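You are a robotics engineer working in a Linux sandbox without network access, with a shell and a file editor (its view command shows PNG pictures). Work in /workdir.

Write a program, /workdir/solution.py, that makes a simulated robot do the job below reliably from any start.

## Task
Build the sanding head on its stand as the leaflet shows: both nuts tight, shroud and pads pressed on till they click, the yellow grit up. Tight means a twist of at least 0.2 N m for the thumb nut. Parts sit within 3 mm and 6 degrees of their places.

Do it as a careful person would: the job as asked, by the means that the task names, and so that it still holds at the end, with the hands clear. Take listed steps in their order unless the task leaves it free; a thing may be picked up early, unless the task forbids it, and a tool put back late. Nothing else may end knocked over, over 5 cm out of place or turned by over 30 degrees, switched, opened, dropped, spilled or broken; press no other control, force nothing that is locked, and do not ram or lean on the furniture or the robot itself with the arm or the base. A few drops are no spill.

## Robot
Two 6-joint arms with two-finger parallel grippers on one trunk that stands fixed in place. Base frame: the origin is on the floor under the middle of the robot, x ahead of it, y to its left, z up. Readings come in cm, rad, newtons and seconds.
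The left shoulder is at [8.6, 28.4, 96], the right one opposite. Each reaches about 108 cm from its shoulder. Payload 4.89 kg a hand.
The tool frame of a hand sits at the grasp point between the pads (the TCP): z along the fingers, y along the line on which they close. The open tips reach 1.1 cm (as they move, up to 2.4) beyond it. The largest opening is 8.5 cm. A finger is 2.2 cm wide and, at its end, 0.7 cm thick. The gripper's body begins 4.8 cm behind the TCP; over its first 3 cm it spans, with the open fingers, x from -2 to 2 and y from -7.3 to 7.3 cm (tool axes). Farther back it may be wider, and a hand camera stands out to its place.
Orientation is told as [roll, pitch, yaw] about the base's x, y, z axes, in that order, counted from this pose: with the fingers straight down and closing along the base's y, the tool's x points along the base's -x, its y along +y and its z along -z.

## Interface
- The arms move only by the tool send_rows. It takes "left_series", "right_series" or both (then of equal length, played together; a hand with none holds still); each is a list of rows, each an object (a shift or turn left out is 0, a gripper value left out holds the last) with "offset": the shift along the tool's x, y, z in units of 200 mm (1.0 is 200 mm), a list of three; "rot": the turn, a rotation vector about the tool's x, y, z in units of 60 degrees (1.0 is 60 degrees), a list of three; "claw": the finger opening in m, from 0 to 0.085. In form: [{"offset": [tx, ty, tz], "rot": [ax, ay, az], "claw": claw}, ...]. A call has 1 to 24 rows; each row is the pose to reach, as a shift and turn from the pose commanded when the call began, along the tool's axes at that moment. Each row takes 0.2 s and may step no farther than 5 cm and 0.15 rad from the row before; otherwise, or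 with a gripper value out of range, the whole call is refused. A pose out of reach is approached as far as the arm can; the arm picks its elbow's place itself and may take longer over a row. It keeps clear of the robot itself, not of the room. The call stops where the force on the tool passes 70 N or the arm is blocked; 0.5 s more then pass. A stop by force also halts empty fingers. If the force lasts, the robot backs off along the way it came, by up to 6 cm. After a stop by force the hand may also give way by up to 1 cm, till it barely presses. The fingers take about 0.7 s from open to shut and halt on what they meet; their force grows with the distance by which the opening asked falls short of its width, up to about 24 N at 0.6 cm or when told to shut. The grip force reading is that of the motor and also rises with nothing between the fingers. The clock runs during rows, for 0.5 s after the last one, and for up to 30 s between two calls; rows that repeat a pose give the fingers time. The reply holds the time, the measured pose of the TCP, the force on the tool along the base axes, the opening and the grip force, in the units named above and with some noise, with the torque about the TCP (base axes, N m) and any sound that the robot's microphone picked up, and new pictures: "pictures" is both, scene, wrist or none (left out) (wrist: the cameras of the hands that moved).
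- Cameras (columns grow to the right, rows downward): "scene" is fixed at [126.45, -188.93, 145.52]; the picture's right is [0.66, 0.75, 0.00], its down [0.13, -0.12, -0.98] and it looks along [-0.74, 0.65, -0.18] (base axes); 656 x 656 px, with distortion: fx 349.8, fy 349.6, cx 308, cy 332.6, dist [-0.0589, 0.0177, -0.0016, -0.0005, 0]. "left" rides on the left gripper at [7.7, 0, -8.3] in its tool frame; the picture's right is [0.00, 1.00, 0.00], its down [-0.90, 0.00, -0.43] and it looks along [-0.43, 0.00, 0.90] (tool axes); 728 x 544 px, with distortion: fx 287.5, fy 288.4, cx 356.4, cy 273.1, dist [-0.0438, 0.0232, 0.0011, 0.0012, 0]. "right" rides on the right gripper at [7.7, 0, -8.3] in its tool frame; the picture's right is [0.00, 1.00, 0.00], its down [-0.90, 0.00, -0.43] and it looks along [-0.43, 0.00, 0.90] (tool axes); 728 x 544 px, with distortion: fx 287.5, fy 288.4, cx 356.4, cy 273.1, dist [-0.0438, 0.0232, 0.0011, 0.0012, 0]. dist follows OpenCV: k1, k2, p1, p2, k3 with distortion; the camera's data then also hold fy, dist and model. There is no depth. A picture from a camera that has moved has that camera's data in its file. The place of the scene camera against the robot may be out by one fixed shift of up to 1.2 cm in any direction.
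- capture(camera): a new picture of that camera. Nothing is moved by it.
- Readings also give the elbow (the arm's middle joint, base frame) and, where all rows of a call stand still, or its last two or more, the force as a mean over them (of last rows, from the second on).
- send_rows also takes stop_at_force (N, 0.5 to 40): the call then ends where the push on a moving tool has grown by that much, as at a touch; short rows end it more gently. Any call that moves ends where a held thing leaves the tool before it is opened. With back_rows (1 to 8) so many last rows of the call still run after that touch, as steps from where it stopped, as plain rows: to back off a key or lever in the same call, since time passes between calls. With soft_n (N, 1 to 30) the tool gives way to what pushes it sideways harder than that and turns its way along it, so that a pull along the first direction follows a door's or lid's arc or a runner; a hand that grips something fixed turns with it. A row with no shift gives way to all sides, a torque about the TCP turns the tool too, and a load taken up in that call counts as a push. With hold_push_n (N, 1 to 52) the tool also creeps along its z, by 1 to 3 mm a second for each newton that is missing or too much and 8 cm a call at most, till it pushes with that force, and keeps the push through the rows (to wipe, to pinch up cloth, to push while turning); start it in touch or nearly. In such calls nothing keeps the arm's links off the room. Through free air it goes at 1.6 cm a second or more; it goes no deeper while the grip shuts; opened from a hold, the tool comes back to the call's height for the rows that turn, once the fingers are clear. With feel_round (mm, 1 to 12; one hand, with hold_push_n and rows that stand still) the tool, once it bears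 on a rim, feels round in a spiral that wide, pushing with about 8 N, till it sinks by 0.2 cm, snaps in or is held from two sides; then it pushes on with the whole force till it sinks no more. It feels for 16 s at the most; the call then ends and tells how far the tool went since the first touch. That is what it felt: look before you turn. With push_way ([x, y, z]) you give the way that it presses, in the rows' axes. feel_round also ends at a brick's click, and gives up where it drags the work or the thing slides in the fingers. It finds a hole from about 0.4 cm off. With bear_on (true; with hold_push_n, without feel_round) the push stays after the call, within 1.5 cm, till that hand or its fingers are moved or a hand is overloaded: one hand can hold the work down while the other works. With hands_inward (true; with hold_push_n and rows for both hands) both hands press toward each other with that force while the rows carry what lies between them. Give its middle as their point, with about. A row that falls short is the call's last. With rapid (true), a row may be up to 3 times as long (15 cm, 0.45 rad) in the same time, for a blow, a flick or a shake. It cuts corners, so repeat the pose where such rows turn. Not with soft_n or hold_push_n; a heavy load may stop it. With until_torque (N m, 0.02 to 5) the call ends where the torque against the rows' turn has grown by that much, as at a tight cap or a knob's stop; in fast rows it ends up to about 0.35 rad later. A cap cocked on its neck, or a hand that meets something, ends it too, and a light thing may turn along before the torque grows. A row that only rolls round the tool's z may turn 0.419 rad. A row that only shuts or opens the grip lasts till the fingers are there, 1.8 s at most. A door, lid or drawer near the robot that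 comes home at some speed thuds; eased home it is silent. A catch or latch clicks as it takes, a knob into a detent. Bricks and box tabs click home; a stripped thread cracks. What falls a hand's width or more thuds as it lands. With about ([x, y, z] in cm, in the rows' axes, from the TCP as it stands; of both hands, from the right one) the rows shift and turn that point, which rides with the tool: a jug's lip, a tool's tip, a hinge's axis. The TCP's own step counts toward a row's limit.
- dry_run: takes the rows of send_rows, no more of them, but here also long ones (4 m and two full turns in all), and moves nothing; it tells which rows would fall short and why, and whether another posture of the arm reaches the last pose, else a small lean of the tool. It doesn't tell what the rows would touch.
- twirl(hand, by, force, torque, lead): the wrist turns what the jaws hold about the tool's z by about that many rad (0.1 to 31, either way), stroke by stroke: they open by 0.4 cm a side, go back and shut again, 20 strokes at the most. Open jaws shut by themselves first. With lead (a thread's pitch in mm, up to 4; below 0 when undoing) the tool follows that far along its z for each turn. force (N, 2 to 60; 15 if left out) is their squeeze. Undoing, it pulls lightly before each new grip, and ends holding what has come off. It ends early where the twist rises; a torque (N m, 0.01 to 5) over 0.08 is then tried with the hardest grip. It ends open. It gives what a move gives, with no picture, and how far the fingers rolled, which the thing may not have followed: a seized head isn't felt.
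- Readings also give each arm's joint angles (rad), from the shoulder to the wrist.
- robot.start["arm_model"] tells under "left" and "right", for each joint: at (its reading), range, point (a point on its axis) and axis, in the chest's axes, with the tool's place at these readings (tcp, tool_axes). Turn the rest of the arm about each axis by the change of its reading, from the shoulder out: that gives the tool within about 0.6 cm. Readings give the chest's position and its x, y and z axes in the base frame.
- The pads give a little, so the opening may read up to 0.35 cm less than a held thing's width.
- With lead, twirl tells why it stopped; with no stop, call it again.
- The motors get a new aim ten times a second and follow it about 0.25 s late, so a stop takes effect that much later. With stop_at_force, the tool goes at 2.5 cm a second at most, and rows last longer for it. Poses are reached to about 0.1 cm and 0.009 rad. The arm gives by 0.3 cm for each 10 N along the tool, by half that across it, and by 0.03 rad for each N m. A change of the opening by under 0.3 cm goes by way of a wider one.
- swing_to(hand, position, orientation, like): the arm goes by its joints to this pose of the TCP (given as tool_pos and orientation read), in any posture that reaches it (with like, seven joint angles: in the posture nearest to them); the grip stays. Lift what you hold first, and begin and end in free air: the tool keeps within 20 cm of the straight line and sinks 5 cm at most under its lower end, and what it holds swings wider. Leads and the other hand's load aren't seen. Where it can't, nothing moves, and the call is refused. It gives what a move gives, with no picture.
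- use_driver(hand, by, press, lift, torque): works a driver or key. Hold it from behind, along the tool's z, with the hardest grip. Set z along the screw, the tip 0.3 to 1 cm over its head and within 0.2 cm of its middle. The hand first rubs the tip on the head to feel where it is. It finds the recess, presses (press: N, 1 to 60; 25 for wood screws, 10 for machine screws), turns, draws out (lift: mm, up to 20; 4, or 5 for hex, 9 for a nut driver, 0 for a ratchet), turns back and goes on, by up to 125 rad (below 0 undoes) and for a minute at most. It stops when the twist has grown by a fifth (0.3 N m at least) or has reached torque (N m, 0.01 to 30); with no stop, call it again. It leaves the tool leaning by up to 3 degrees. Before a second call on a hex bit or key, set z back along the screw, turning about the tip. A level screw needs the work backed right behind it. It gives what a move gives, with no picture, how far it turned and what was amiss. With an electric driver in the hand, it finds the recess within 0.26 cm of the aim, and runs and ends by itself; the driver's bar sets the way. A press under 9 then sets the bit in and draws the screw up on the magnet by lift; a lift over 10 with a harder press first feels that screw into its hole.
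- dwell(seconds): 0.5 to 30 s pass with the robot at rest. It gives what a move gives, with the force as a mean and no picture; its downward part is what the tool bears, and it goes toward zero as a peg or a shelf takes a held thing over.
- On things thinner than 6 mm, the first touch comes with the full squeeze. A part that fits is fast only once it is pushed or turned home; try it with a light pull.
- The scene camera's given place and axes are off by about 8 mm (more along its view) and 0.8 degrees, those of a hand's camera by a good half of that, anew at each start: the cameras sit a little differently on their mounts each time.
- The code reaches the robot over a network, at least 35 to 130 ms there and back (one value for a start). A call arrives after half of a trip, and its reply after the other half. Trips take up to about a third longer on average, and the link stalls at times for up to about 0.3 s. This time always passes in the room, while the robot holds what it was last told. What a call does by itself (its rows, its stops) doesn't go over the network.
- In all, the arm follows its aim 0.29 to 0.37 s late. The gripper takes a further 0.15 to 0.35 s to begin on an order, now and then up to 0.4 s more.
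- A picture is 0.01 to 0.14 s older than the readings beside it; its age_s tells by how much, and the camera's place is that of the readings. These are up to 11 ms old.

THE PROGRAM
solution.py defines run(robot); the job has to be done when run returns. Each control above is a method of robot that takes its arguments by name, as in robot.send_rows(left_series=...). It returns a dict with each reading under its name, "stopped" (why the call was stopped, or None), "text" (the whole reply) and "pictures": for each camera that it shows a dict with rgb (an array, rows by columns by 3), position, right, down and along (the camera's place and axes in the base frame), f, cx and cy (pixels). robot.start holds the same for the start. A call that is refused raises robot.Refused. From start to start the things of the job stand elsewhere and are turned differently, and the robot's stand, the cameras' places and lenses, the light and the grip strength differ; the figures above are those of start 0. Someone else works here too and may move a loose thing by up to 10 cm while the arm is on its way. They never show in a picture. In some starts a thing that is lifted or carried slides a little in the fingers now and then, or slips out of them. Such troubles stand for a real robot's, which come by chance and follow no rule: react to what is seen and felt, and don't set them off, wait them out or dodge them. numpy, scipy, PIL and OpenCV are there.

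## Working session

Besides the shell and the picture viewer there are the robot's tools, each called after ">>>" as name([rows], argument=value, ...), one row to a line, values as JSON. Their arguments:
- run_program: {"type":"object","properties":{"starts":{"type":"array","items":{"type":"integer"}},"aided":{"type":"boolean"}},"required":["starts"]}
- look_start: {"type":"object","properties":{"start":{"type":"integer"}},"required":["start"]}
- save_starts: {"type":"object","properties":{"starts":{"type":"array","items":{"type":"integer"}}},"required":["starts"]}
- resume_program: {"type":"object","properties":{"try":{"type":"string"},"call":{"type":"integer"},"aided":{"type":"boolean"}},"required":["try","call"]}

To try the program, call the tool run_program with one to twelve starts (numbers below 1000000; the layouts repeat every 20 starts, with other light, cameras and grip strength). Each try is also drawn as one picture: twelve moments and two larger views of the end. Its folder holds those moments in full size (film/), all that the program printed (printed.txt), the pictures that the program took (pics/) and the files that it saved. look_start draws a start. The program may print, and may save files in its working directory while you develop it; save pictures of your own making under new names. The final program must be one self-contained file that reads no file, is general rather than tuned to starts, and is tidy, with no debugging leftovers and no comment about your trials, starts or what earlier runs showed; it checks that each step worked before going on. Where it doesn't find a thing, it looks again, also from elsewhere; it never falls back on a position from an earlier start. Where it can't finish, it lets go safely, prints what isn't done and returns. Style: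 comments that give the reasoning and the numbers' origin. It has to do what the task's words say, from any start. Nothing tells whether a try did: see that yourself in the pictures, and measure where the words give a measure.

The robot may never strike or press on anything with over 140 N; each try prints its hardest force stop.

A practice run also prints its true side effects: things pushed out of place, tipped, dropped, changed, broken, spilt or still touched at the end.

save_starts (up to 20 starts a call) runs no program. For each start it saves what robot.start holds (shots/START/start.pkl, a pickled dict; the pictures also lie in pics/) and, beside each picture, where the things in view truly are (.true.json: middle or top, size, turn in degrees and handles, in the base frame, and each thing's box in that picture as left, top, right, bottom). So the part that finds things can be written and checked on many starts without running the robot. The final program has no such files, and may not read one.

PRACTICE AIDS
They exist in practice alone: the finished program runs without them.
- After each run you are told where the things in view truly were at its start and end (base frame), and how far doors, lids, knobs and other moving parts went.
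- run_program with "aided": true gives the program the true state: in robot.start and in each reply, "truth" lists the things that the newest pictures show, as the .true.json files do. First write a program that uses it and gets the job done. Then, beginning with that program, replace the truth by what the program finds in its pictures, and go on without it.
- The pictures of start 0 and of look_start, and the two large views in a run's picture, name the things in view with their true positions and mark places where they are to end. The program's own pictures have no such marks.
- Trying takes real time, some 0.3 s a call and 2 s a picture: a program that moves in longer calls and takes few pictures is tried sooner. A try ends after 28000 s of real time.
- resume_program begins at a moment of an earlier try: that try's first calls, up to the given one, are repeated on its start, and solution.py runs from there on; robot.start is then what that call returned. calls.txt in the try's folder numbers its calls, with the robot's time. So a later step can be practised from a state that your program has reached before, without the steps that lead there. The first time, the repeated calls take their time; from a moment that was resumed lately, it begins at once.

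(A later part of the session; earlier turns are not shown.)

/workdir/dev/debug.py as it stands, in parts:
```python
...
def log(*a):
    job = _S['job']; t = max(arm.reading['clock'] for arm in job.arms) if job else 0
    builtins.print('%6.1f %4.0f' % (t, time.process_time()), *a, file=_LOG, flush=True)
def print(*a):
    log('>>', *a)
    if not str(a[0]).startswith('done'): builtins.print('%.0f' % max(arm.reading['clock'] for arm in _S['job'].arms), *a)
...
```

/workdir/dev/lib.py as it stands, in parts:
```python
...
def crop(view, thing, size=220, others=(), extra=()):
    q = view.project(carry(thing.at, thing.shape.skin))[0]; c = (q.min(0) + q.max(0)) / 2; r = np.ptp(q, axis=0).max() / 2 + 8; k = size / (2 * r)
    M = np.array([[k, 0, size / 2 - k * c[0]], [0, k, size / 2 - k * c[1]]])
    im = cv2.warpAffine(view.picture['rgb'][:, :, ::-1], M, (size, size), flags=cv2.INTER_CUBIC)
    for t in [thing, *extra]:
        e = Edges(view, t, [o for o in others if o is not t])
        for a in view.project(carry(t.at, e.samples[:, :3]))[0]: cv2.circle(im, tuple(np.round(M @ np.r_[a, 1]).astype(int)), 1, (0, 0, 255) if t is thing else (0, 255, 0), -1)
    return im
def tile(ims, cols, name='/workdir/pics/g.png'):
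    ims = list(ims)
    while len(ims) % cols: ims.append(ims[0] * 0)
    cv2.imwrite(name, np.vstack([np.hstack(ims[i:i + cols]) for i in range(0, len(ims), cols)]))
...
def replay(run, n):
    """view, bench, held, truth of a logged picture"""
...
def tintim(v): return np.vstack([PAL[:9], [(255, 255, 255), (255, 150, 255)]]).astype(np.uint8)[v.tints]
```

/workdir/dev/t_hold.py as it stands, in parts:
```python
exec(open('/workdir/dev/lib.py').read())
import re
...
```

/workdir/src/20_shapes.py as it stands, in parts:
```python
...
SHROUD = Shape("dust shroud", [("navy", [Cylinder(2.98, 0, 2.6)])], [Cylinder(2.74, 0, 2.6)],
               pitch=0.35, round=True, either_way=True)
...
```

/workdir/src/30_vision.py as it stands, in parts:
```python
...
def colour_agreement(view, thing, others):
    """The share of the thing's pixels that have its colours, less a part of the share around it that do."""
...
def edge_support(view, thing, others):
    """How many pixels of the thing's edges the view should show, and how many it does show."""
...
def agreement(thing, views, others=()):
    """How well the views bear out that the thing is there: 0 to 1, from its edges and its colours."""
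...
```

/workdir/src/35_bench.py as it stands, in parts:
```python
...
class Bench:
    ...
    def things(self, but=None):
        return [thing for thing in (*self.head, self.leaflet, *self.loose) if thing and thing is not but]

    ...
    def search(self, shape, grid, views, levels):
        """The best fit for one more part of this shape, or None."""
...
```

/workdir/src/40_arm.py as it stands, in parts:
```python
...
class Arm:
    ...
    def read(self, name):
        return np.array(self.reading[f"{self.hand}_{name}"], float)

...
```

View /workdir/runs/014_start0/film.png

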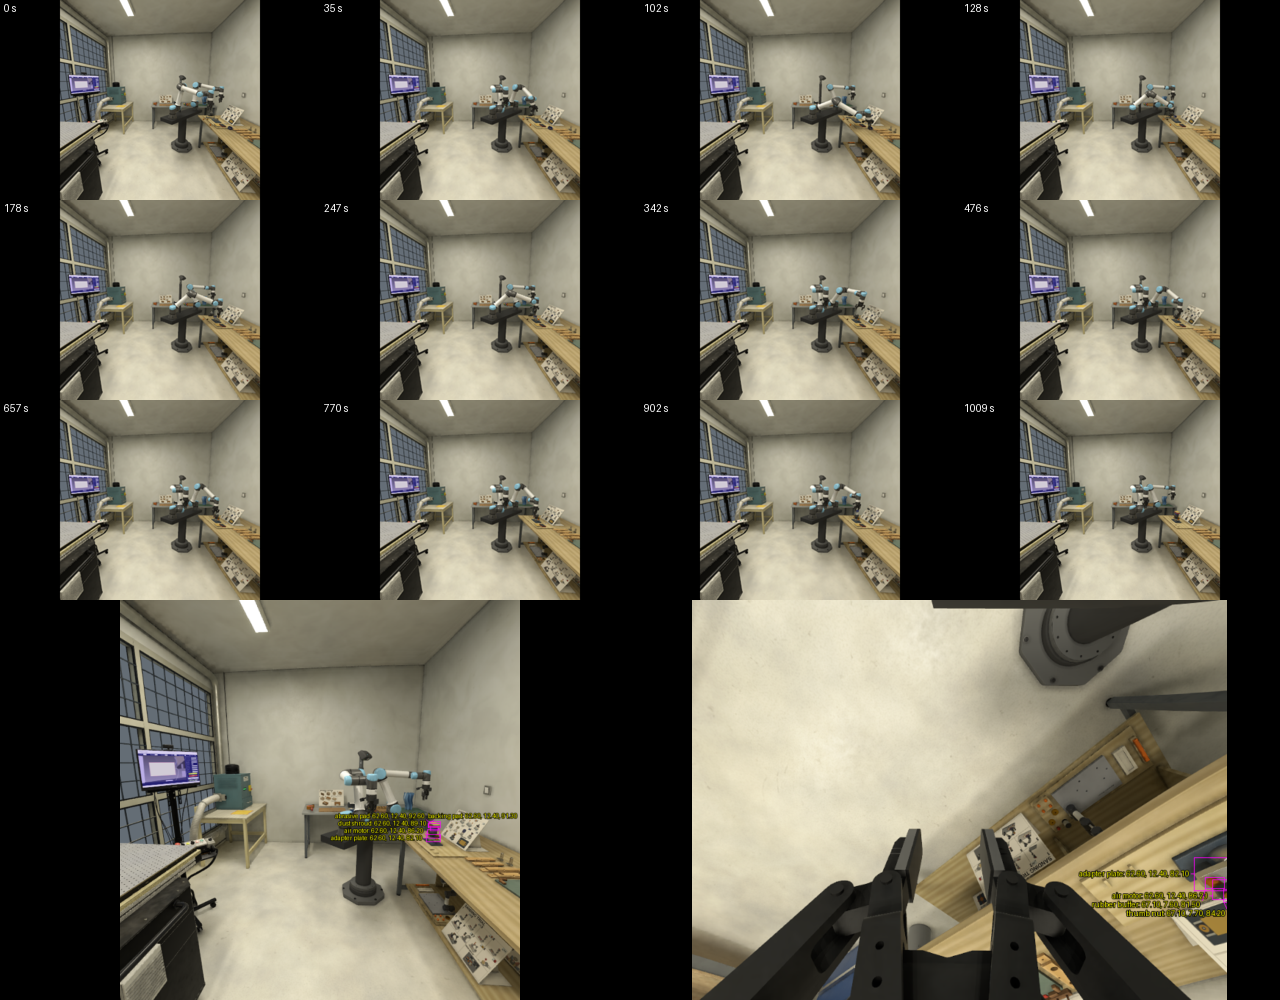

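```bash
cd /workdir; grep -v 'l 9 .*gap [0-9.]*  $\|r 9 .*gap [0-9.]*  $' runs/014_start0/log.txt | grep -v "confirm.*True\|  grip\| take$\| lift$\| line_up$" | cut -c1-180 | sed -n 12,200p
```

```text
  47.5   34    dust fan 0.75 [11.81 10.71  0.64] 1
 104.0   41 set_down
 113.6   41      r 19 [4] err [ 0.09 -0.23  0.87] z 77.39 F [0.3 0.6 1.3] T [-0.02  0.02  0.  ] gap 5.87 STOP 15 (right hand): force 
 132.9   42   hold 20 adapter plate False q 0.81 mid [ 0.06 -0.03 -0.52] axis [ 0.41 -0.08] free [-0.01 -0.    0.1 ] [ 0.14 -0.09] ERR [-0.05 -0.04 -0.02] tilt 0.4/0 yaw 26.4/26.0
 138.8   43   hold 21 adapter plate True q 0.69 mid [ 0.09 -0.03 -0.52] axis [ 0.14 -0.09] free [-0.01 -0.    0.08] [-0.04 -0.07] ERR [-0.04  0.01 -0.02] tilt 0.5/1 yaw -44.7/-45.0
 138.8   43   head True [21] stand [-0.04 -0.08  0.  ]
 138.8   43 insert
 147.9   43   inserted adapter plate right intool [ 0.03  0.02 -0.02] instand [-0.03  0.02  0.02]
 153.2   43   head True [22, 23] stand [-0.04 -0.06  0.  ]
 153.2   43   inspected adapter plate [ 0.03 -0.05  0.  ] ERR [-0.01 -0.01 -0.05] tilt 0.0/0 yaw -44.7/-45.0
 153.2   43 >> done: fit the adapter plate
 166.5   45   hold 26 rubber buffer False q 0.60 mid [ 0.02 -0.03  1.95] axis [-0.53  0.17] free [-0.14 -0.    0.17] [-0.66  0.15] ERR [-0.03 -0.04 -0.  ] tilt 0.4/0 yaw 28.6/119.0
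 171.4   45   hold 27 rubber buffer True q 0.72 mid [ 0.   -0.03  1.96] axis [0.37 0.19] free [-0.16  0.    0.2 ] [-0.07  0.22] ERR [ 0.01 -0.04 -0.01] tilt 0.5/0 yaw 45.4/136.0
 171.4   45   head True [27] stand [-0.05 -0.05  0.  ] | plate [-0.04 -0.   -0.05]
 171.4   45 insert
 186.8   45      r 10 [True, 2.5] err [-0.03 -0.07  0.04] z 83.45 F [0.3 0.  2.4] T [0.   0.01 0.  ] gap 2.15 STOP 10 (right hand): force 
 186.8   45   inserted rubber buffer right intool [ 0.03 -0.07  0.01] instand [ 0.03 -0.07 -0.01]
 191.9   45   head True [28, 29] stand [-0.01 -0.05  0.  ] | plate [ 0.01  0.01 -0.05]
 191.9   46   inspected rubber buffer [ 0.03 -0.04  0.  ] ERR [ 0.03 -0.03  0.  ] tilt 0.0/0 yaw 45.4/136.0
 191.9   46 >> done: fit the rubber buffer
 205.4   47   hold 32 rubber buffer False q 0.62 mid [ 0.01 -0.02  1.9 ] axis [ 0.57 -0.33] free [-0.12 -0.    0.16] [ 0.1 -0.4] ERR [ 0.03 -0.05 -0.  ] tilt 0.8/1 yaw 21.4/-93.0
 210.1   47   hold 33 rubber buffer True q 0.68 mid [ 0.   -0.02  1.9 ] axis [ 0.83 -0.3 ] free [-0.13 -0.01  0.17] [ 0.12 -0.19] ERR [-0.02  0.01 -0.04] tilt 0.3/1 yaw 14.9/-99.0
 210.1   48   head True [33] stand [-0.04 -0.07  0.  ] | plate [-0.02  0.   -0.05]
 210.1   48 insert
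 216.1   48      r 12 [True, 2.5] err [-0.04 -0.25  0.62] z 87.98 F [ 0.3 -0.3  0.6] T [0.   0.   0.03] gap 2.08 STOP 7 (right hand): force 
 221.3   48      r 12 [True, 2.5] err [-0.01 -0.04  0.63] z 87.99 F [0.1 0.  1.2] T [-0.02  0.02 -0.04] gap 2.08 STOP 7 (right hand): force 
 226.1   48      r 12 [True, 2.5] err [-0.08  0.06  0.62] z 87.98 F [-0.9  0.5  0.5] T [ 0.01  0.02 -0.03] gap 2.08 STOP 5 (right hand): force 
 231.2   48      r 11 [True, 2.5] err [-0.02 -0.01  0.63] z 87.99 F [-0.3 -0.4  0.3] T [ 0.01  0.01 -0.01] gap 2.08 STOP 6 (right hand): force 
 236.6   48      r 12 [True, 2.5] err [ 0.04 -0.03  0.62] z 87.98 F [ 0.5 -0.4  0.6] T [0. 0. 0.] gap 2.08 STOP 7 (right hand): force 
 241.5   48      r 11 [True, 2.5] err [ 0.05 -0.    0.62] z 87.98 F [0.4 0.2 0.9] T [0.   0.   0.01] gap 2.08 STOP 5 (right hand): force 
 246.7   48      r 12 [True, 2.5] err [-0.04  0.03  0.62] z 87.98 F [-0.2 -1.2  0.9] T [ 0.    0.02 -0.04] gap 2.08 STOP 7 (right hand): force 
 251.6   48      r 12 [True, 2.5] err [ 0.13 -0.02  0.6 ] z 87.96 F [-0.2 -0.6  0.6] T [ 0.03  0.01 -0.03] gap 2.08 STOP 6 (right hand): force 
 257.1   48      r 12 [True, 2.5] err [-0.07  0.04  0.58] z 87.94 F [-0.6 -0.3  0.7] T [-0.01  0.01 -0.02] gap 2.08 STOP 8 (right hand): force 
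 262.1   48      r 12 [True, 2.5] err [0.06 0.03 0.57] z 87.93 F [ 0.8  0.1 -0.1] T [ 0.02 -0.02 -0.01] gap 2.08 STOP 6 (right hand): force 
 271.3   48      r 24 [True, 2.5] err [ 0.09 -0.01  1.63] z 86.17 F [-0.3  0.6 -1.5] T [ 0.    0.   -0.01] gap 2.08 STOP 12 (right hand): force 
 274.8   48      r 24 [True, 2.5] err [0.05 0.03 2.78] z 86.84 F [-1.4  0.5 -1.2] T [ 0.02  0.07 -0.02] gap 2.08 STOP 5 (right hand): force 
 280.7   48      r 24 [True, 2.5] err [-0.09  0.01  1.64] z 86.18 F [ 0.1  0.3 -0.3] T [ 0.01  0.04 -0.01] gap 2.08 STOP 12 (right hand): force 
 289.7   48   inserted rubber buffer right intool [ 0.07  0.03 -0.01] instand [-0.07 -0.04  0.01]
 294.8   48   head True [34, 35] stand [-0.03 -0.07  0.  ] | plate [-0.01  0.02 -0.05]
 294.8   48   inspected rubber buffer [-0.01  0.06  0.  ] ERR [ 0. -0.  0.] tilt 0.0/0 yaw 14.9/-99.0
 294.8   48 >> done: fit the rubber buffer
 317.9   49   hold 38 air motor False q 0.52 mid [0.11 0.   1.16] axis [0.11 0.43] free [-0.05  0.01  0.08] [-0.75  0.35] ERR [-0.06  0.05  0.01] tilt 0.4/0 yaw 74.1/74.0
 325.2   50   hold 39 air motor True q 0.57 mid [0.19 0.02 1.16] axis [1.54 0.45] free [-0.01  0.    0.03] [1.37 0.47] ERR [-0.1   0.04  0.02] tilt 1.5/0 yaw -44.0/-44.0
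 325.2   50   head True [39] stand [-0.14 -0.03  0.  ] | plate [-0.14  0.04 -0.05]
 325.2   50 insert
 336.9   50   inserted air motor left intool [ 0.    0.1  -0.04] instand [-0.    0.1   0.04]
 342.3   50   head True [40, 41] stand [-0.12 -0.03  0.  ] | plate [-0.11  0.04 -0.05]
 342.3   50   inspected air motor [ 0.01 -0.02  0.  ] ERR [-0.1   0.02  0.  ] tilt 0.0/0 yaw -44.6/-45.0
 342.3   50 >> done: fit the air motor
 363.7   55   hold 45 thumb nut False q 0.75 mid [0.09 0.   2.21] axis [-1.22 -0.32] free [-0.11  0.    0.14] [-0.53 -0.45] ERR [-0.11 -0.06 -0.04] tilt 1.0/0 yaw 178.8/-65.0
 371.2   56   hold 46 thumb nut True q 0.66 mid [0.1  0.02 2.21] axis [-1.36 -0.39] free [-0.11  0.    0.12] [ 0.   -0.48] ERR [-0.04  0.02  0.01] tilt 0.1/1 yaw -74.9/41.0
 371.2   56   head True [46] stand [-0.1 -0.   0. ] | plate [-0.08  0.07 -0.05] | motor [-0.13  0.02  0.  ]
 371.2   56 insert
 376.7   56      l 11 [True, 4] err [-0.15 -0.02  0.65] z 88.02 F [0.4 0.5 0.5] T [ 0.   -0.01  0.  ] gap 2.58 STOP 5 (left hand): force 
 381.9   56      l 12 [True, 4] err [0.04 0.01 0.62] z 87.99 F [-1.8  0.   0.7] T [ 0.   -0.01  0.02] gap 2.58 STOP 8 (left hand): force 
 387.0   56      l 13 [True, 4] err [0.01 0.02 0.65] z 88.02 F [-0.9  0.9  0.4] T [-0.01  0.    0.02] gap 2.58 STOP 7 (left hand): force 
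 392.3   56      l 12 [True, 4] err [-0.04 -0.02  0.66] z 88.03 F [-0.1  0.1  1.1] T [-0.05  0.01 -0.01] gap 2.58 STOP 8 (left hand): force 
 397.5   56      l 12 [True, 4] err [-0.02 -0.04  0.63] z 88.00 F [0.3 0.9 0.2] T [ 0.    0.   -0.01] gap 2.58 STOP 7 (left hand): force 
 402.8   56      l 13 [True, 4] err [0.05 0.04 0.66] z 88.03 F [-0.2 -0.2  1.5] T [-0.01  0.01 -0.01] gap 2.51 STOP 7 (left hand): force 
 407.5   56      l 11 [True, 4] err [0.02 0.09 0.62] z 87.99 F [ 0.1 -0.6  0.3] T [-0.01 -0.03  0.  ] gap 2.51 STOP 5 (left hand): force 
 415.6   56   inserted thumb nut left intool [ 0.03 -0.15 -0.72] instand [0.11 0.11 0.72]
 421.5   56   head True [47, 48] stand [-0.09 -0.02  0.  ] | plate [-0.07 -0.04 -0.05] | motor [-0.05  0.02  0.  ]
 421.5   56   inspected thumb nut [ 0.01 -0.    0.69] ERR [-0.07  0.04 -0.  ] tilt 0.0/0 yaw -74.3/37.0
 421.5   56 tighten
 425.8   57   head True [49] stand [-0.1  -0.03  0.  ] | plate [-0.12  0.   -0.05] | motor [-0.07  0.03  0.  ]
 580.2   57      l 9 [True, 0.2] err [0.05 0.04 0.04] z 86.38 F [ 0.6  2.2 -0.5] T [ 0.09 -0.05 -0.22] gap 2.47 STOP 4 (left hand): torque 
 581.3   57      l 2 [True] err [-0.03 -0.1  -0.01] z 86.37 F [1.6 0.4 1. ] T [ 0.04 -0.02 -0.07] gap 2.47  
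 582.5   57      l 2 [True] err [-0.07 -0.14 -0.01] z 86.37 F [-1.3 -1.3  0.5] T [ 0.01 -0.02  0.12] gap 2.47  
 583.6   57      l 2 [True] err [-0.08 -0.15 -0.01] z 86.37 F [-0.3 -1.3 -0.2] T [-0.03 -0.01  0.12] gap 2.47  
 584.7   57      l 2 [True] err [-0.1  -0.18 -0.01] z 86.37 F [-0.8 -0.7 -0.1] T [0.01 0.   0.16] gap 2.47  
 585.9   57      l 2 [True] err [-0.08 -0.19 -0.01] z 86.37 F [-0.8 -2.7  0.3] T [-0.05  0.04  0.22] gap 2.47  
 587.0   57      l 2 [True] err [-0.06 -0.19 -0.01] z 86.37 F [-1.  -3.5 -0.6] T [-0.03 -0.01  0.23] gap 2.47  
 588.2   57      l 2 [True] err [-0.05 -0.2  -0.02] z 86.36 F [-2.6 -2.4 -0.3] T [-0.06  0.    0.26] gap 2.54  
 593.3   57      l 9 [True, 0.2] err [ 0.05 -0.06  0.01] z 86.35 F [ 0.4  0.8 -0.5] T [ 0.03  0.05 -0.05] gap 2.49 STOP 4 (left hand): torque 
 594.5   57      l 2 [True] err [-0.02 -0.02  0.01] z 86.36 F [-1.  -0.3 -0.1] T [-0.01  0.04  0.25] gap 2.49  
 595.6   57      l 2 [True] err [-0.01 -0.03  0.01] z 86.36 F [ 0.3 -0.3 -0.3] T [-0.01  0.02  0.32] gap 2.53  
 600.3   57   head True [50, 51] stand [-0.09  0.    0.  ] | plate [-0.12  0.04 -0.05] | motor [-0.03  0.03  0.  ]
 600.3   57   inspected thumb nut [ 0.06 -0.06  0.  ] ERR [-0.07 -0.02  0.  ] tilt 0.0/0 yaw -74.3/15.0
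 600.3   57 >> nut twisted to 0.32 N m
 600.3   57 >> done: fit and tighten the thumb nut
 613.4   59   hold 54 thumb nut False q 0.65 mid [ 0.05 -0.    2.14] axis [-1.53  0.06] free [-0.11  0.    0.13] [-1.   -0.02] ERR [-0.07  0.03 -0.02] tilt 1.6/1 yaw -62.9/-74.0
 617.9   59   hold 55 thumb nut True q 0.63 mid [0.04 0.01 2.14] axis [-1.67 -0.12] free [-0.09  0.    0.11] [-0.53 -0.24] ERR [-0.09  0.05 -0.02] tilt 0.5/1 yaw -46.7/-58.0
 617.9   59   head True [55] stand [-0.09 -0.02  0.  ] | plate [-0.07 -0.03 -0.05] | motor [-0.04  0.01  0.  ]
 617.9   59 insert
 623.8   59      l 12 [True, 4] err [ 0.11 -0.06  0.56] z 87.85 F [ 0.3  1.1 -0.1] T [ 0.03  0.   -0.03] gap 2.49 STOP 6 (left hand): force 
 628.8   59      l 12 [True, 4] err [-0.08  0.    0.58] z 87.87 F [-0.1  0.1  0. ] T [0.02 0.01 0.01] gap 2.49 STOP 6 (left hand): force 
 633.4   59      l 11 [True, 4] err [ 0.09 -0.12  0.63] z 87.92 F [ 0.3 -0.4  0.2] T [ 0.03 -0.01  0.01] gap 2.49 STOP 5 (left hand): force 
 641.4   59      l 3 [True, 4] err [-0.03  0.    0.07] z 87.06 F [-0.4 -1.4  0.6] T [-0.06  0.01 -0.04] gap 2.49 STOP 3 (left hand): force 
 641.4   59   inserted thumb nut left intool [-0.04  0.04 -0.72] instand [0.   0.05 0.72]
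 647.7   60   head True [56, 57] stand [-0.05 -0.02  0.  ] | plate [-0.03 -0.01 -0.05] | motor [-0.03  0.04  0.  ]
 647.7   60   inspected thumb nut [ 0.   -0.01  0.68] ERR [-0.02 -0.04 -0.01] tilt 0.0/0 yaw -46.2/-62.0
 647.7   60 tighten
 651.9   60   head True [58] stand [-0.09 -0.01  0.  ] | plate [-0.07 -0.01 -0.05] | motor [-0.06  0.06  0.  ]
 801.5   60      l 9 [True, 0.2] err [-0.09 -0.13 -0.01] z 86.28 F [-2.2 -2.1 -0.2] T [-0.06  0.07 -0.33] gap 2.47 STOP 4 (left hand): torque 
 802.6   60      l 2 [True] err [0.07 0.07 0.02] z 86.30 F [-3.3 -3.1  0.2] T [-0.04  0.04 -0.1 ] gap 2.47  
 803.8   60      l 2 [True] err [0.12 0.11 0.02] z 86.30 F [-3.7  0.7  0.4] T [0.01 0.06 0.07] gap 2.47  
 805.0   60      l 2 [True] err [0.14 0.09 0.03] z 86.31 F [-4.8 -0.7  0.6] T [-0.09  0.15  0.09] gap 2.47  
 806.1   60      l 2 [True] err [0.17 0.08 0.03] z 86.31 F [-0.6 -0.9  0. ] T [ 0.   -0.01  0.21] gap 2.47  
 807.2   60      l 2 [True] err [0.17 0.08 0.03] z 86.31 F [ 0.1 -0.6  0.1] T [-0.03 -0.02  0.24] gap 2.47  
 808.4   60      l 2 [True] err [0.19 0.07 0.03] z 86.31 F [-1.7  1.7 -0.3] T [0.03 0.03 0.27] gap 2.47  
 809.5   60      l 2 [True] err [0.18 0.09 0.03] z 86.31 F [ 1.1 -4.5  0.4] T [-0.06 -0.03  0.25] gap 2.51  
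 810.6   60      l 2 [True] err [0.19 0.08 0.02] z 86.30 F [-1.1 -2.1  0.5] T [-0.06  0.04  0.28] gap 2.51  
 811.8   60      l 2 [True] err [0.16 0.08 0.01] z 86.29 F [ 2.  -2.5 -0.7] T [-0.12  0.    0.27] gap 2.51  
 812.9   60      l 2 [True] err [0.12 0.08 0.02] z 86.30 F [ 4.2 -0.6  0. ] T [-0.03 -0.04  0.22] gap 2.51  
 817.5   60      l 9 [True, 0.2] err [ 0.02 -0.02  0.04] z 86.37 F [-0.4 -0.1 -0.1] T [-0.01 -0.01  0.  ] gap 2.54 STOP 4 (left hand): torque 
 818.6   60      l 2 [True] err [0. 0. 0.] z 86.37 F [ 0.1  0.7 -0.4] T [ 0.01 -0.02  0.32] gap 2.54  
 824.6   61   head True [59, 60] stand [-0.06 -0.01  0.  ] | plate [-0.06  0.01 -0.05] | motor [-0.04 -0.04  0.  ]
 824.6   61   inspected thumb nut [ 0.01 -0.    0.  ] ERR [-0.03  0.01  0.  ] tilt 0.0/0 yaw -46.2/-83.0
 824.6   61 >> nut twisted to 0.32 N m
 824.6   61 >> done: fit and tighten the thumb nut
 838.9   63   hold 63 dust fan False q 0.69 mid [-0.01  0.01  1.67] axis [0.38 0.36] free [-0.02 -0.    0.03] [0.32 0.4 ] ERR [-0.06 -0.01 -0.07] tilt 0.5/0 yaw 169.6/-10.0
 844.0   63   hold 64 dust fan True q 0.59 mid [0.   0.01 1.67] axis [-0.19  0.36] free [ 0.01  0.   -0.01] [-0.24  0.34] ERR [-0.06 -0.05 -0.02] tilt 0.5/0 yaw 163.0/-17.0
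 844.0   63   head True [64] stand [-0.04 -0.01  0.  ] | plate [ 0.06  0.01 -0.05] | motor [-0.01 -0.03  0.  ]
 844.0   63 insert
 855.2   63   inserted dust fan left intool [ 0.02  0.06 -0.03] instand [-0.06  0.03  0.03]
 860.1   64   head True [65, 66] stand [-0.1  -0.01  0.  ] | plate [-0.02 -0.03 -0.05] | motor [-0.02 -0.03  0.  ]
 860.1   64   inspected dust fan [-0.02  0.05  0.  ] ERR [-0.04  0.02  0.05] tilt 0.0/0 yaw 163.5/-17.0
 860.1   64 >> done: fit the dust fan
 863.3   64   confirm dust shroud False 0.64 [67] ERR [-0.01 -0.05  0.01] tilt 0.0/0 yaw 74.6/-140.0
 863.3   64 >> trouble: the dust shroud isn't where it was
 863.3   64 recover
 863.3   64 take_stock
 870.4   66   stock 3 missing []
 874.5   67   confirm dust shroud False 0.45 [71] ERR [-0.05 -0.04  0.  ] tilt 0.0/0 yaw -71.1/-140.0
 874.5   67 >> trouble: the dust shroud isn't where it was
 874.5   67 recover
 874.5   67 take_stock
 881.6   69   stock 3 missing []
 896.0   70   hold 77 dust shroud False q 0.43 mid [-0.04  0.03  1.27] axis [-0.2  -0.04] free [-0.08 -0.02  0.08] [ 0.33 -0.24] ERR [-0.06 -0.01 -0.  ] tilt 0.3/0 yaw -175.3/-140.
 901.8   70   hold 78 dust shroud True q 0.54 mid [-0.04  0.02  1.27] axis [-0.39  0.18] free [-0.07 -0.    0.07] [0.27 0.24] ERR [-0.03  0.02 -0.04] tilt 0.6/0 yaw 163.2/-162.0
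 901.8   71   head True [78] stand [-0.06 -0.02  0.  ] | plate [-0.03 -0.02 -0.05] | motor [-0.05 -0.05  0.  ]
 901.8   71 insert
 910.6   71   inserted dust shroud left intool [-0.03  0.06 -0.24] instand [0.01 0.07 0.24]
 915.2   71   head True [79, 80] stand [-0.08 -0.02  0.  ] | plate [-0.06 -0.02 -0.05] | motor [-0.06 -0.03  0.  ]
 915.2   71   inspected dust shroud [ 0.02 -0.03  0.06] ERR [-0.04 -0.05 -0.03] tilt 0.0/0 yaw 166.4/-162.0
 915.2   71 press
 917.6   71   head True [81] stand [-0.1   0.01  0.  ] | plate [-0.05 -0.02 -0.05] | motor [-0.05 -0.03  0.  ]
 924.3   71      l 24 [12] err [0.07 0.05 1.51] z 92.64 F [-0.4  0.7  6.2] T [ 0.11 -0.04  0.  ] gap 4.06 STOP 16 (left hand): force snap
 928.0   72   head True [82, 83] stand [-0.09 -0.    0.  ] | plate [-0.06 -0.01 -0.05] | motor [-0.06 -0.03  0.  ]
 928.0   72   inspected dust shroud [ 0.01 -0.02  0.  ] ERR [-0.05 -0.05  0.  ] tilt 0.0/0 yaw 166.5/-162.0
 928.0   72 >> done: fit and press the dust shroud
 942.0   73   hold 86 backing pad False q 0.92 mid [ 0.02 -0.    1.45] axis [ 0.49 -0.52] free [-0. -0.  0.] [ 0.51 -0.58] ERR [-0.06 -0.11 -0.16] tilt 0.1/0 yaw -44.8/-45.0
 947.6   73   hold 87 backing pad True q 0.86 mid [0.02 0.01 1.45] axis [ 0.42 -0.3 ] free [ 0.01  0.   -0.02] [ 0.24 -0.25] ERR [-0.06 -0.06 -0.17] tilt 0.4/0 yaw -46.4/-46.0
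 947.6   74   head True [87] stand [-0.1   0.01  0.  ] | plate [-0.08  0.03 -0.05] | motor [-0.05 -0.02  0.  ]
 947.6   74 insert
 956.3   74   inserted backing pad left intool [ 0.01  0.09 -0.07] instand [-0.    0.09  0.07]
 961.0   74   head True [88, 89] stand [-0.12 -0.    0.  ] | plate [-0.12  0.04 -0.05] | motor [-0.06 -0.06  0.  ]
 961.0   74   inspected backing pad [-0.03 -0.    0.  ] ERR [-0.1  -0.06 -0.15] tilt 0.0/0 yaw -47.0/-47.0
 961.0   74 press
 963.5   74   head True [90] stand [-0.1   0.01  0.  ] | plate [-0.07 -0.01 -0.05] | motor [-0.06 -0.05  0.  ] | g pad [-0.06 -0.05 -0.15]
 969.9   74      l 24 [12] err [ 0.05 -0.1   1.5 ] z 94.51 F [ 1.3 -1.3  1.4] T [ 0.01  0.02 -0.01] gap 2.06 STOP 14 (left hand): force snap
 973.9   75   head True [91, 92] stand [-0.1   0.01  0.  ] | plate [-0.1   0.02 -0.05] | motor [-0.07 -0.03  0.  ] | g pad [-0.06 -0.02  0.05]
 973.9   75   inspected backing pad [0. 0. 0.] ERR [-0.06 -0.03  0.05] tilt 0.0/0 yaw -46.8/-47.0
 973.9   75 >> done: fit and press the backing pad
 988.0   76   hold 95 abrasive pad False q 0.75 mid [0.09 0.01 1.58] axis [0.29 1.14] free [-0.    0.    0.01] [0.31 1.39] ERR [-0.11 -0.08 -0.1 ] tilt 1.2/1 yaw -45.0/-45.0
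 993.8   76   hold 96 abrasive pad True q 0.75 mid [0.09 0.01 1.58] axis [0.22 1.37] free [ 0.    0.   -0.01] [0.18 1.42] ERR [-0.09 -0.01 -0.01] tilt 0.2/0 yaw -46.9/-47.0
 993.8   77   head True [96] stand [-0.08 -0.02  0.  ] | plate [-0.05 -0.01 -0.05] | motor [-0.04 -0.05  0.  ] | g pad [-0.04 -0.05  0.05]
 993.8   77 insert
 999.3   77      l 4 [True, 3] err [0.04 0.05 0.02] z 94.15 F [-0.6  2.3 -1.5] T [ 0.04 -0.01 -0.04] gap 5.8 STOP 4 (left hand): force snap
 999.3   77   inserted abrasive pad left intool [0.01 0.06 0.03] instand [-0.01  0.07 -0.03]
1003.9   77   head True [97, 98] stand [-0.11 -0.01  0.  ] | plate [-0.06 -0.02 -0.05] | motor [-0.06 -0.06  0.  ] | g pad [-0.06 -0.03  0.05]
1003.9   77   inspected abrasive pad [ 0.01 -0.02  0.  ] ERR [-0.05 -0.05  0.  ] tilt 0.0/0 yaw -46.8/-47.0
1003.9   77 press
1003.9   77 >> done: fit and press the abrasive pad
```

```bash
cd /workdir && awk '$0 ~ /./' runs/014_start0/calls.txt | sed -n 1,5p | cut -c1-300; grep -n "21[0-6]\.[0-9]" runs/014_start0/calls.txt | head | cut -c1-300; for s in 6 12 2; do echo == $s; grep 'force *$\|force snap\|inserted\|torque *$' runs/014_start$s/log.txt | cut -c1-150; done
```

```text
1 3.0 s send_rows
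2 5.3 s send_rows
3 5.5 s capture
4 7.5 s send_rows
5 7.7 s capture
107:107 210.1 s send_rows
108:108 210.2 s capture
109:109 211.5 s send_rows
110:110 212.6 s send_rows
111:111 214.1 s send_rows
112:112 216.1 s send_rows
== 6
 106.7   37   inserted adapter plate left intool [ 0.02  0.   -0.03] instand [-0.02  0.    0.03]
 137.3   38      l 11 [True, 2.5] err [-0.04 -0.03  0.62] z 87.94 F [-0.6  0.1 -0.1] T [ 0.05 -0.01  0.02] gap 2.21 STOP 5 (left hand): force 
 146.7   38      l 24 [True, 2.5] err [ 0.07 -0.06  1.64] z 86.14 F [-0.1  0.5 -0.7] T [0.04 0.01 0.01] gap 2.21 STOP 13 (left hand): force 
 150.6   38      l 24 [True, 2.5] err [-0.06  0.02  2.36] z 86.27 F [-0.5  1.2 -0.1] T [-0.01  0.04 -0.03] gap 2.21 STOP 7 (left hand): force 
 156.3   38      l 24 [True, 2.5] err [0.08 0.04 1.19] z 85.22 F [-0.3  0.3 -0.8] T [ 0.02  0.04 -0.03] gap 2.21 STOP 16 (left hand): force 
 159.4   39      l 22 [True, 2.5] err [-0.08  0.02  2.58] z 85.90 F [-0.9 -0.3  0.2] T [ 0.01  0.05 -0.02] gap 2.21 STOP 3 (left hand): force 
 162.8   39      l 24 [True, 2.5] err [ 0.   -0.06  2.66] z 86.10 F [-2.3 -0.5  0.8] T [-0.01  0.07  0.02] gap 2.21 STOP 4 (left hand): force 
 167.7   39      l 24 [True, 2.5] err [ 0.06 -0.04  1.79] z 85.47 F [-0.2 -0.7 -1.2] T [ 0.    0.   -0.03] gap 2.21 STOP 12 (left hand): force 
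 175.0   39   inserted rubber buffer left intool [-0.11 -0.09 -0.06] instand [0.07 0.13 0.06]
 204.3   41      l 12 [True, 2.5] err [-0.01 -0.1   0.58] z 87.96 F [-0.7  0.  -0.8] T [ 0.   -0.02  0.01] gap 2.15 STOP 6 (left hand): force 
 214.0   41      l 24 [True, 2.5] err [-0.07 -0.02  1.66] z 86.22 F [ 0.7 -0.1  0. ] T [-0.01  0.01 -0.02] gap 2.15 STOP 13 (left hand): force 
 217.3   41      l 24 [True, 2.5] err [ 0.02 -0.05  2.59] z 86.57 F [-0.9  0.1 -0.3] T [ 0.02 -0.01  0.01] gap 2.15 STOP 4 (left hand): force 
 227.3   41   inserted rubber buffer left intool [-0.13  0.02 -0.09] instand [0.06 0.12 0.09]
 265.6   43      l 15 [True, 4] err [-0.01  0.01  0.53] z 87.86 F [-1.1  1.  -4.5] T [-0.02 -0.02 -0.05] gap 5.76 STOP 15 (left hand): force 
 269.6   43      l 10 [True, 4] err [-0.08 -0.03  0.66] z 87.99 F [-0.1 -0.1 -3.1] T [0.06 0.03 0.02] gap 5.76 STOP 7 (left hand): force 
 273.6   43      l 11 [True, 4] err [-0.01 -0.04  0.65] z 87.98 F [-1.   0.2 -3.1] T [-0.06  0.04 -0.03] gap 5.76 STOP 8 (left hand): force 
 277.7   43      l 11 [True, 4] err [ 0.02 -0.05  0.67] z 88.00 F [-1.1 -0.2 -2.1] T [-0.11  0.   -0.05] gap 5.76 STOP 8 (left hand): force 
 282.6   43   inserted air motor left intool [ 0.2   0.   -0.02] instand [-0.2   0.    0.03]
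 316.4   47      l 11 [True, 4] err [-0.04 -0.03  0.67] z 87.92 F [-1.1  0.5  1.7] T [0.02 0.01 0.  ] gap 2.59 STOP 6 (left hand): force 
 324.2   47   inserted thumb nut left intool [ 0.06 -0.11 -0.74] instand [0.14 0.03 0.74]
 484.5   48      l 9 [True, 0.2] err [0.02 0.03 0.04] z 86.38 F [ 1.3  2.2 -0.3] T [-0.03  0.02 -0.12] gap 2.59 STOP 4 (left hand): torque 
 494.9   48      l 9 [True, 0.2] err [0.03 0.06 0.02] z 86.30 F [1.1 3.  0.8] T [ 0.02 -0.07 -0.36] gap 2.45 STOP 4 (left hand): torque 
 534.0   51   inserted thumb nut left intool [ 0.02 -0.01 -0.76] instand [-0.04 -0.03  0.76]
 696.9   52      l 9 [True, 0.2] err [-0.03 -0.07  0.04] z 86.40 F [-1.3 -2.9  0.6] T [-0.03  0.02 -0.29] gap 2.5 STOP 4 (left hand): torque 
 744.7   55   inserted dust fan left intool [ 0.02 -0.03  0.08] instand [ 0.02 -0.03 -0.08]
== 12
 103.6   37   inserted adapter plate left intool [ 0.01  0.04 -0.01] instand [-0.01  0.04  0.01]
 134.3   39      l 24 [True, 2.5] err [0.02 0.06 1.69] z 86.20 F [-0.9  2.1  1.2] T [0.02 0.02 0.02] gap 2.16 STOP 13 (left hand): force 
 138.2   39      l 24 [True, 2.5] err [-0.04 -0.06  2.24] z 86.16 F [-0.6  0.   0.9] T [-0.06  0.01  0.01] gap 2.16 STOP 8 (left hand): force 
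 142.1   39      l 24 [True, 2.5] err [ 0.02 -0.01  2.26] z 86.18 F [-0.4  1.   1. ] T [-0.02  0.03  0.04] gap 2.16 STOP 8 (left hand): force 
 146.1   39      l 24 [True, 2.5] err [ 0.04 -0.03  2.27] z 86.19 F [-0.3  0.1  0.6] T [-0.01  0.01  0.01] gap 2.16 STOP 7 (left hand): force 
 150.0   40      l 24 [True, 2.5] err [-0.03  0.    2.26] z 86.18 F [-0.4  0.1  1.5] T [-0.02  0.01 -0.04] gap 2.16 STOP 8 (left hand): force 
 158.9   40   inserted rubber buffer left intool [-0.    0.01  0.01] instand [ 0.    0.01 -0.01]
 191.2   42      l 18 [4] err [0.05 0.1  0.96] z 77.84 F [ 0.1  0.9 -0.1] T [ 0.04 -0.01 -0.01] gap 2.2 STOP 11 (left hand): force 
 221.8   44      l 24 [True, 2.5] err [-0.02 -0.01  1.19] z 85.80 F [ 0.7 -0.6  0.2] T [-0.05 -0.03 -0.02] gap 2.15 STOP 16 (left hand): force 
 230.4   44      l 2 [True, 2.5] err [0.   0.01 0.03] z 83.46 F [0.  0.4 0.5] T [-0.01  0.03  0.02] gap 2.15 STOP 2 (left hand): force 
 230.4   44   inserted rubber buffer left intool [-0.08 -0.01  0.02] instand [ 0.05  0.06 -0.02]
 268.9   46      l 15 [True, 4] err [-0.01  0.07  0.07] z 87.38 F [ 0.9 -0.1 -2.9] T [-0.03 -0.02 -0.01] gap 5.79 STOP 15 (left hand): force 
 268.9   46   inserted air motor left intool [ 0.06  0.04 -0.02] instand [-0.06  0.04  0.02]
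 303.5   51      l 3 [True, 4] err [ 0.02 -0.06  0.08] z 87.16 F [ 2.4 -3.1 -0.6] T [-0.05 -0.05 -0.01] gap 2.6 STOP 3 (left hand): force 
 303.5   51   inserted thumb nut left intool [ 0.05 -0.01 -0.73] instand [ 0.06 -0.03  0.73]
 457.9   52      l 9 [True, 0.2] err [0.05 0.02 0.04] z 86.35 F [ 1.6  0.8 -0.2] T [ 0.02 -0.03 -0.22] gap 2.48 STOP 6 (left hand): torque 
 506.5   57      l 12 [True, 4] err [-0.01 -0.03  0.59] z 87.86 F [-1.   1.  -0.3] T [ 0.01  0.01 -0.04] gap 2.62 STOP 5 (left hand): force 
 511.1   57      l 12 [True, 4] err [-0.07  0.06  0.6 ] z 87.87 F [0.3 0.  0.4] T [ 0.03  0.05 -0.01] gap 2.62 STOP 5 (left hand): force 
 515.5   57      l 12 [True, 4] err [ 0.02 -0.01  0.62] z 87.89 F [-0.8  0.2  0.6] T [0.   0.03 0.  ] gap 2.62 STOP 5 (left hand): force 
 522.8   57      l 3 [True, 4] err [-0.01 -0.03  0.09] z 87.06 F [-0.5  0.4 -0.8] T [ 0.02 -0.01  0.01] gap 2.56 STOP 3 (left hand): force 
 522.8   57   inserted thumb nut left intool [ 0.05 -0.02 -0.74] instand [-0.08 -0.03  0.74]
 678.2   58      l 9 [True, 0.2] err [-0.04 -0.04 -0.01] z 86.32 F [-2.  -2.4  0.8] T [ 0.01 -0.01 -0.19] gap 2.51 STOP 4 (left hand): torque 
 693.1   58      l 9 [True, 0.2] err [0.01 0.01 0.03] z 86.35 F [0.1 0.6 0.8] T [-0.02  0.01  0.  ] gap 2.51 STOP 3 (left hand): torque 
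 705.9   58      l 9 [True, 0.2] err [0.01 0.03 0.03] z 86.34 F [ 0.6 -0.5  0.3] T [0.02 0.02 0.01] gap 2.52 STOP 3 (left hand): torque 
 751.5   61   inserted dust fan left intool [-0.08 -0.04 -0.01] instand [ 0.09 -0.01  0.01]
 801.0   66   inserted dust shroud right intool [-0.02 -0.01 -0.16] instand [0.01 0.02 0.16]
 815.8   66      r 24 [12] err [0.02 0.05 1.39] z 92.47 F [-0.3  0.   2.8] T [-0.04  0.02 -0.03] gap 4.93 STOP 16 (right hand): force snap
 845.6   68   inserted backing pad right intool [ 0.04 -0.05 -0.14] instand [-0.05 -0.05  0.14]
 858.7   69      r 24 [12] err [0.04 0.05 1.47] z 94.51 F [ 0.6 -0.9  0.6] T [-0.04 -0.02 -0.02] gap 1.96 STOP 14 (right hand): force snap
== 2
 103.5   34   inserted adapter plate left intool [0.02 0.02 0.  ] instand [-0.02  0.02 -0.  ]
 146.4   39      l 13 [True, 2.5] err [-0.06 -0.01  0.63] z 87.94 F [ 0.6 -0.1  0.4] T [0.01 0.   0.  ] gap 2.21 STOP 8 (left hand): force 
 155.8   39      l 24 [True, 2.5] err [ 0.11 -0.03  1.65] z 86.14 F [-0.3  0.1  0.9] T [ 0.04 -0.01  0.04] gap 2.21 STOP 14 (left hand): force 
 161.3   39      l 24 [True, 2.5] err [-0.09 -0.08  1.34] z 85.25 F [-0.3  1.6 -0.5] T [ 0.02 -0.03  0.01] gap 2.21 STOP 16 (left hand): force 
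 164.5   39      l 21 [True, 2.5] err [-0.02  0.07  2.2 ] z 85.51 F [-1.7  1.7 -1.1] T [ 0.02  0.02 -0.01] gap 2.21 STOP 4 (left hand): force 
 168.2   40      l 23 [True, 2.5] err [0.1  0.06 2.31] z 85.62 F [-1.   1.5 -0.9] T [-0.01 -0.01 -0.01] gap 2.21 STOP 6 (left hand): force 
 175.3   40   inserted rubber buffer left intool [-0.19 -0.07  0.02] instand [ 0.2  -0.03 -0.02]
 214.5   42      l 10 [True, 2.5] err [ 0.01 -0.02  0.06] z 83.40 F [0.3 0.6 0.5] T [0.03 0.05 0.01] gap 2.21 STOP 10 (left hand): force 
 214.5   42   inserted rubber buffer left intool [-0.02 -0.01 -0.01] instand [ 0.02 -0.01  0.01]
 254.4   44   inserted air motor left intool [ 0.02 -0.   -0.01] instand [-0.02 -0.    0.01]
 301.6   49   inserted thumb nut right intool [ 0.05 -0.07 -0.74] instand [0.1  0.02 0.74]
 462.9   50      r 9 [True, 0.2] err [0.07 0.03 0.02] z 86.28 F [ 2.   1.8 -0.1] T [ 0.   -0.04 -0.21] gap 2.47 STOP 4 (right hand): torque 
 503.0   54      r 18 [4] err [ 0.01 -0.01  0.96] z 77.75 F [ 0.6 -0.3 -0.4] T [0.01 0.01 0.01] gap 2.52 STOP 11 (right hand): force 
 533.4   56      r 3 [True, 4] err [-0.05 -0.1   0.08] z 87.09 F [-0.7 -0.5  0.3] T [0.01 0.   0.04] gap 2.55 STOP 3 (right hand): force 
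 533.4   56   inserted thumb nut right intool [ 0.01 -0.12 -0.73] instand [ 0.03 -0.11  0.73]
 691.2   57      r 9 [True, 0.2] err [-0.04 -0.05  0.04] z 86.33 F [-3.2 -2.6  1.7] T [-0.02  0.05 -0.28] gap 2.51 STOP 5 (right hand): torque 
 706.2   57      r 9 [True, 0.2] err [ 0.02 -0.    0.02] z 86.30 F [-0.1 -0.5 -0.4] T [-0.05  0.04 -0.05] gap 2.5 STOP 3 (right hand): torque 
 719.2   57      r 9 [True, 0.2] err [0.01 0.01 0.02] z 86.31 F [-0.7 -1.5  1. ] T [-0.02  0.01 -0.03] gap 2.56 STOP 3 (right hand): torque 
 767.6   61   inserted dust fan right intool [-0.05  0.04 -0.05] instand [-0.02  0.06  0.05]
 812.0   65   inserted dust shroud right intool [ 0.02 -0.01 -0.2 ] instand [-0.   -0.02  0.2 ]
 826.0   66      r 24 [12] err [0.05 0.08 1.48] z 92.49 F [0.3 0.3 1.4] T [ 0.   -0.01 -0.01] gap 5.01 STOP 15 (right hand): force snap
```

```bash
cd /workdir && grep -h "confirm dust shroud" runs/014_start*/log.txt | cut -c1-140; cat > /tmp/t.py <<'EOF'
exec(open('/workdir/dev/lib.py').read())
ims=[];ims2=[]
import re
for run in ('014_start0','014_start6','014_start12','014_start2'):
    ns=[int(m[1]) for l in open(f'/workdir/runs/{run}/log.txt') if (m:=re.search(r'confirm dust shroud False \S+ \[(?:\d+, )*(\d+)\]',l))][:2]
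    for n in ns:
        v,B,h,tr=replay(run,n); p=[p for p in B.loose if p.shape is SHROUD][0]; o=B.things(but=p)
        print(run,n,edge_support(v,p,o),colour_agreement(v,p,o),agreement(p,[v],o), v.camera.wood_hues[-1], np.median(v.camera.wood_hues,axis=0))
        ims.append(crop(v,p,200)); rgb=v.picture['rgb']; v.picture['rgb']=tintim(v)[:,:,::-1].copy(); ims2.append(crop(v,p,200))
tile(ims+ims2,len(ims))
EOF
python3 /tmp/t.py
```

```text
  87.0   37   confirm dust shroud True 0.59 [15] ERR [ 0.05 -0.   -0.18] tilt 15.4/16 yaw -33.7/139.0
  91.0   39   confirm dust shroud True 0.65 [15, 16] ERR [ 0.05 -0.02 -0.18] tilt 15.5/16 yaw -20.6/139.0
 118.2   41   confirm dust shroud True 0.64 [17] ERR [-0.01  0.05  0.01] tilt 0.0/0 yaw 74.6/-140.0
 863.3   64   confirm dust shroud False 0.64 [67] ERR [-0.01 -0.05  0.01] tilt 0.0/0 yaw 74.6/-140.0
 874.5   67   confirm dust shroud False 0.45 [71] ERR [-0.05 -0.04  0.  ] tilt 0.0/0 yaw -71.1/-140.0
 885.3   69   confirm dust shroud True 0.34 [75] ERR [ 0.02 -0.03 -0.07] tilt 3.5/0 yaw -141.3/-140.0
 887.4   70   confirm dust shroud True 0.40 [75, 76] ERR [-0.03 -0.03  0.  ] tilt 0.0/0 yaw -175.3/-140.0
 765.9   62   confirm dust shroud False 0.50 [70] ERR [ 0.08 -0.07 -0.09] tilt 0.4/0 yaw -78.6/-102.0
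 776.2   64   confirm dust shroud True 0.57 [74] ERR [-0.05 -0.11 -0.01] tilt 0.0/0 yaw -34.0/-102.0
 778.1   65   confirm dust shroud True 0.53 [74, 75] ERR [-0.05 -0.11 -0.01] tilt 0.0/0 yaw -28.0/-102.0
 774.8   62   confirm dust shroud False 0.56 [71] ERR [ 0.02 -0.02 -0.12] tilt 0.5/0 yaw -49.7/156.0
 786.5   64   confirm dust shroud True 0.51 [75] ERR [-0.03 -0.01 -0.05] tilt 0.0/0 yaw -65.5/156.0
 788.4   65   confirm dust shroud True 0.47 [75, 76] ERR [-0.03 -0.04 -0.05] tilt 0.0/0 yaw -73.8/156.0
 752.6   56   confirm dust shroud False 0.60 [63] ERR [ 0.01 -0.01 -0.08] tilt 0.5/0 yaw -61.5/9.0
 763.9   58   confirm dust shroud False 0.33 [67] ERR [-0.09 -0.07  0.01] tilt 0.0/0 yaw -77.2/9.0
 814.0   66   confirm dust shroud False 0.45 [85] ERR [-0.11 -0.05  0.01] tilt 0.0/0 yaw -39.9/9.0
 825.0   68   confirm dust shroud False 0.39 [89] ERR [-0.1  -0.04  0.01] tilt 0.0/0 yaw -56.6/9.0
 873.9   75   confirm dust shroud False 0.45 [107] ERR [-0.1  -0.05  0.01] tilt 0.0/0 yaw -23.8/9.0
 923.6   83   confirm dust shroud False 0.47 [125] ERR [-0.11 -0.05  0.01] tilt 0.0/0 yaw -4.5/9.0
 974.1   91   confirm dust shroud False 0.46 [143] ERR [-0.11 -0.05  0.01] tilt 0.0/0 yaw 5.3/9.0
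 985.2   93   confirm dust shroud False 0.38 [147] ERR [-0.1  -0.03  0.01] tilt 0.0/0 yaw 109.6/9.0
014_start0 67 (np.float64(622.8354039133362), np.float64(392.3703026548445)) 0.3865918055732282 0.23596575862691602 (np.float64(0.11499999999999999), np.float64(-0.37500000000000006)) [ 0.105 -0.365]
014_start0 71 (np.float64(634.4264872683948), np.float64(415.54982387187846)) 0.451341951467412 0.2865945558241937 (np.float64(0.11499999999999999), np.float64(-0.37500000000000006)) [ 0.105 -0.365]
014_start6 63 (np.float64(630.3331437887438), np.float64(362.9272056406261)) 0.382557781201849 0.21349154330163822 (np.float64(0.155), np.float64(-0.36500000000000005)) [ 0.145 -0.365]
014_start6 67 (np.float64(635.6988655841944), np.float64(485.3560145708142)) 0.35877862595419846 0.2655721599444539 (np.float64(0.155), np.float64(-0.36500000000000005)) [ 0.155 -0.365]
014_start12 70 (np.float64(613.6661196260641), np.float64(397.0872330524374)) 0.3973741794310722 0.24901475478897755 (np.float64(0.135), np.float64(-0.335)) [ 0.125 -0.345]
014_start2 71 (np.float64(675.0640344166624), np.float64(427.71387160644457)) 0.4602439644899107 0.2832152408816388 (np.float64(0.135), np.float64(-0.325)) [ 0.135 -0.335]
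```

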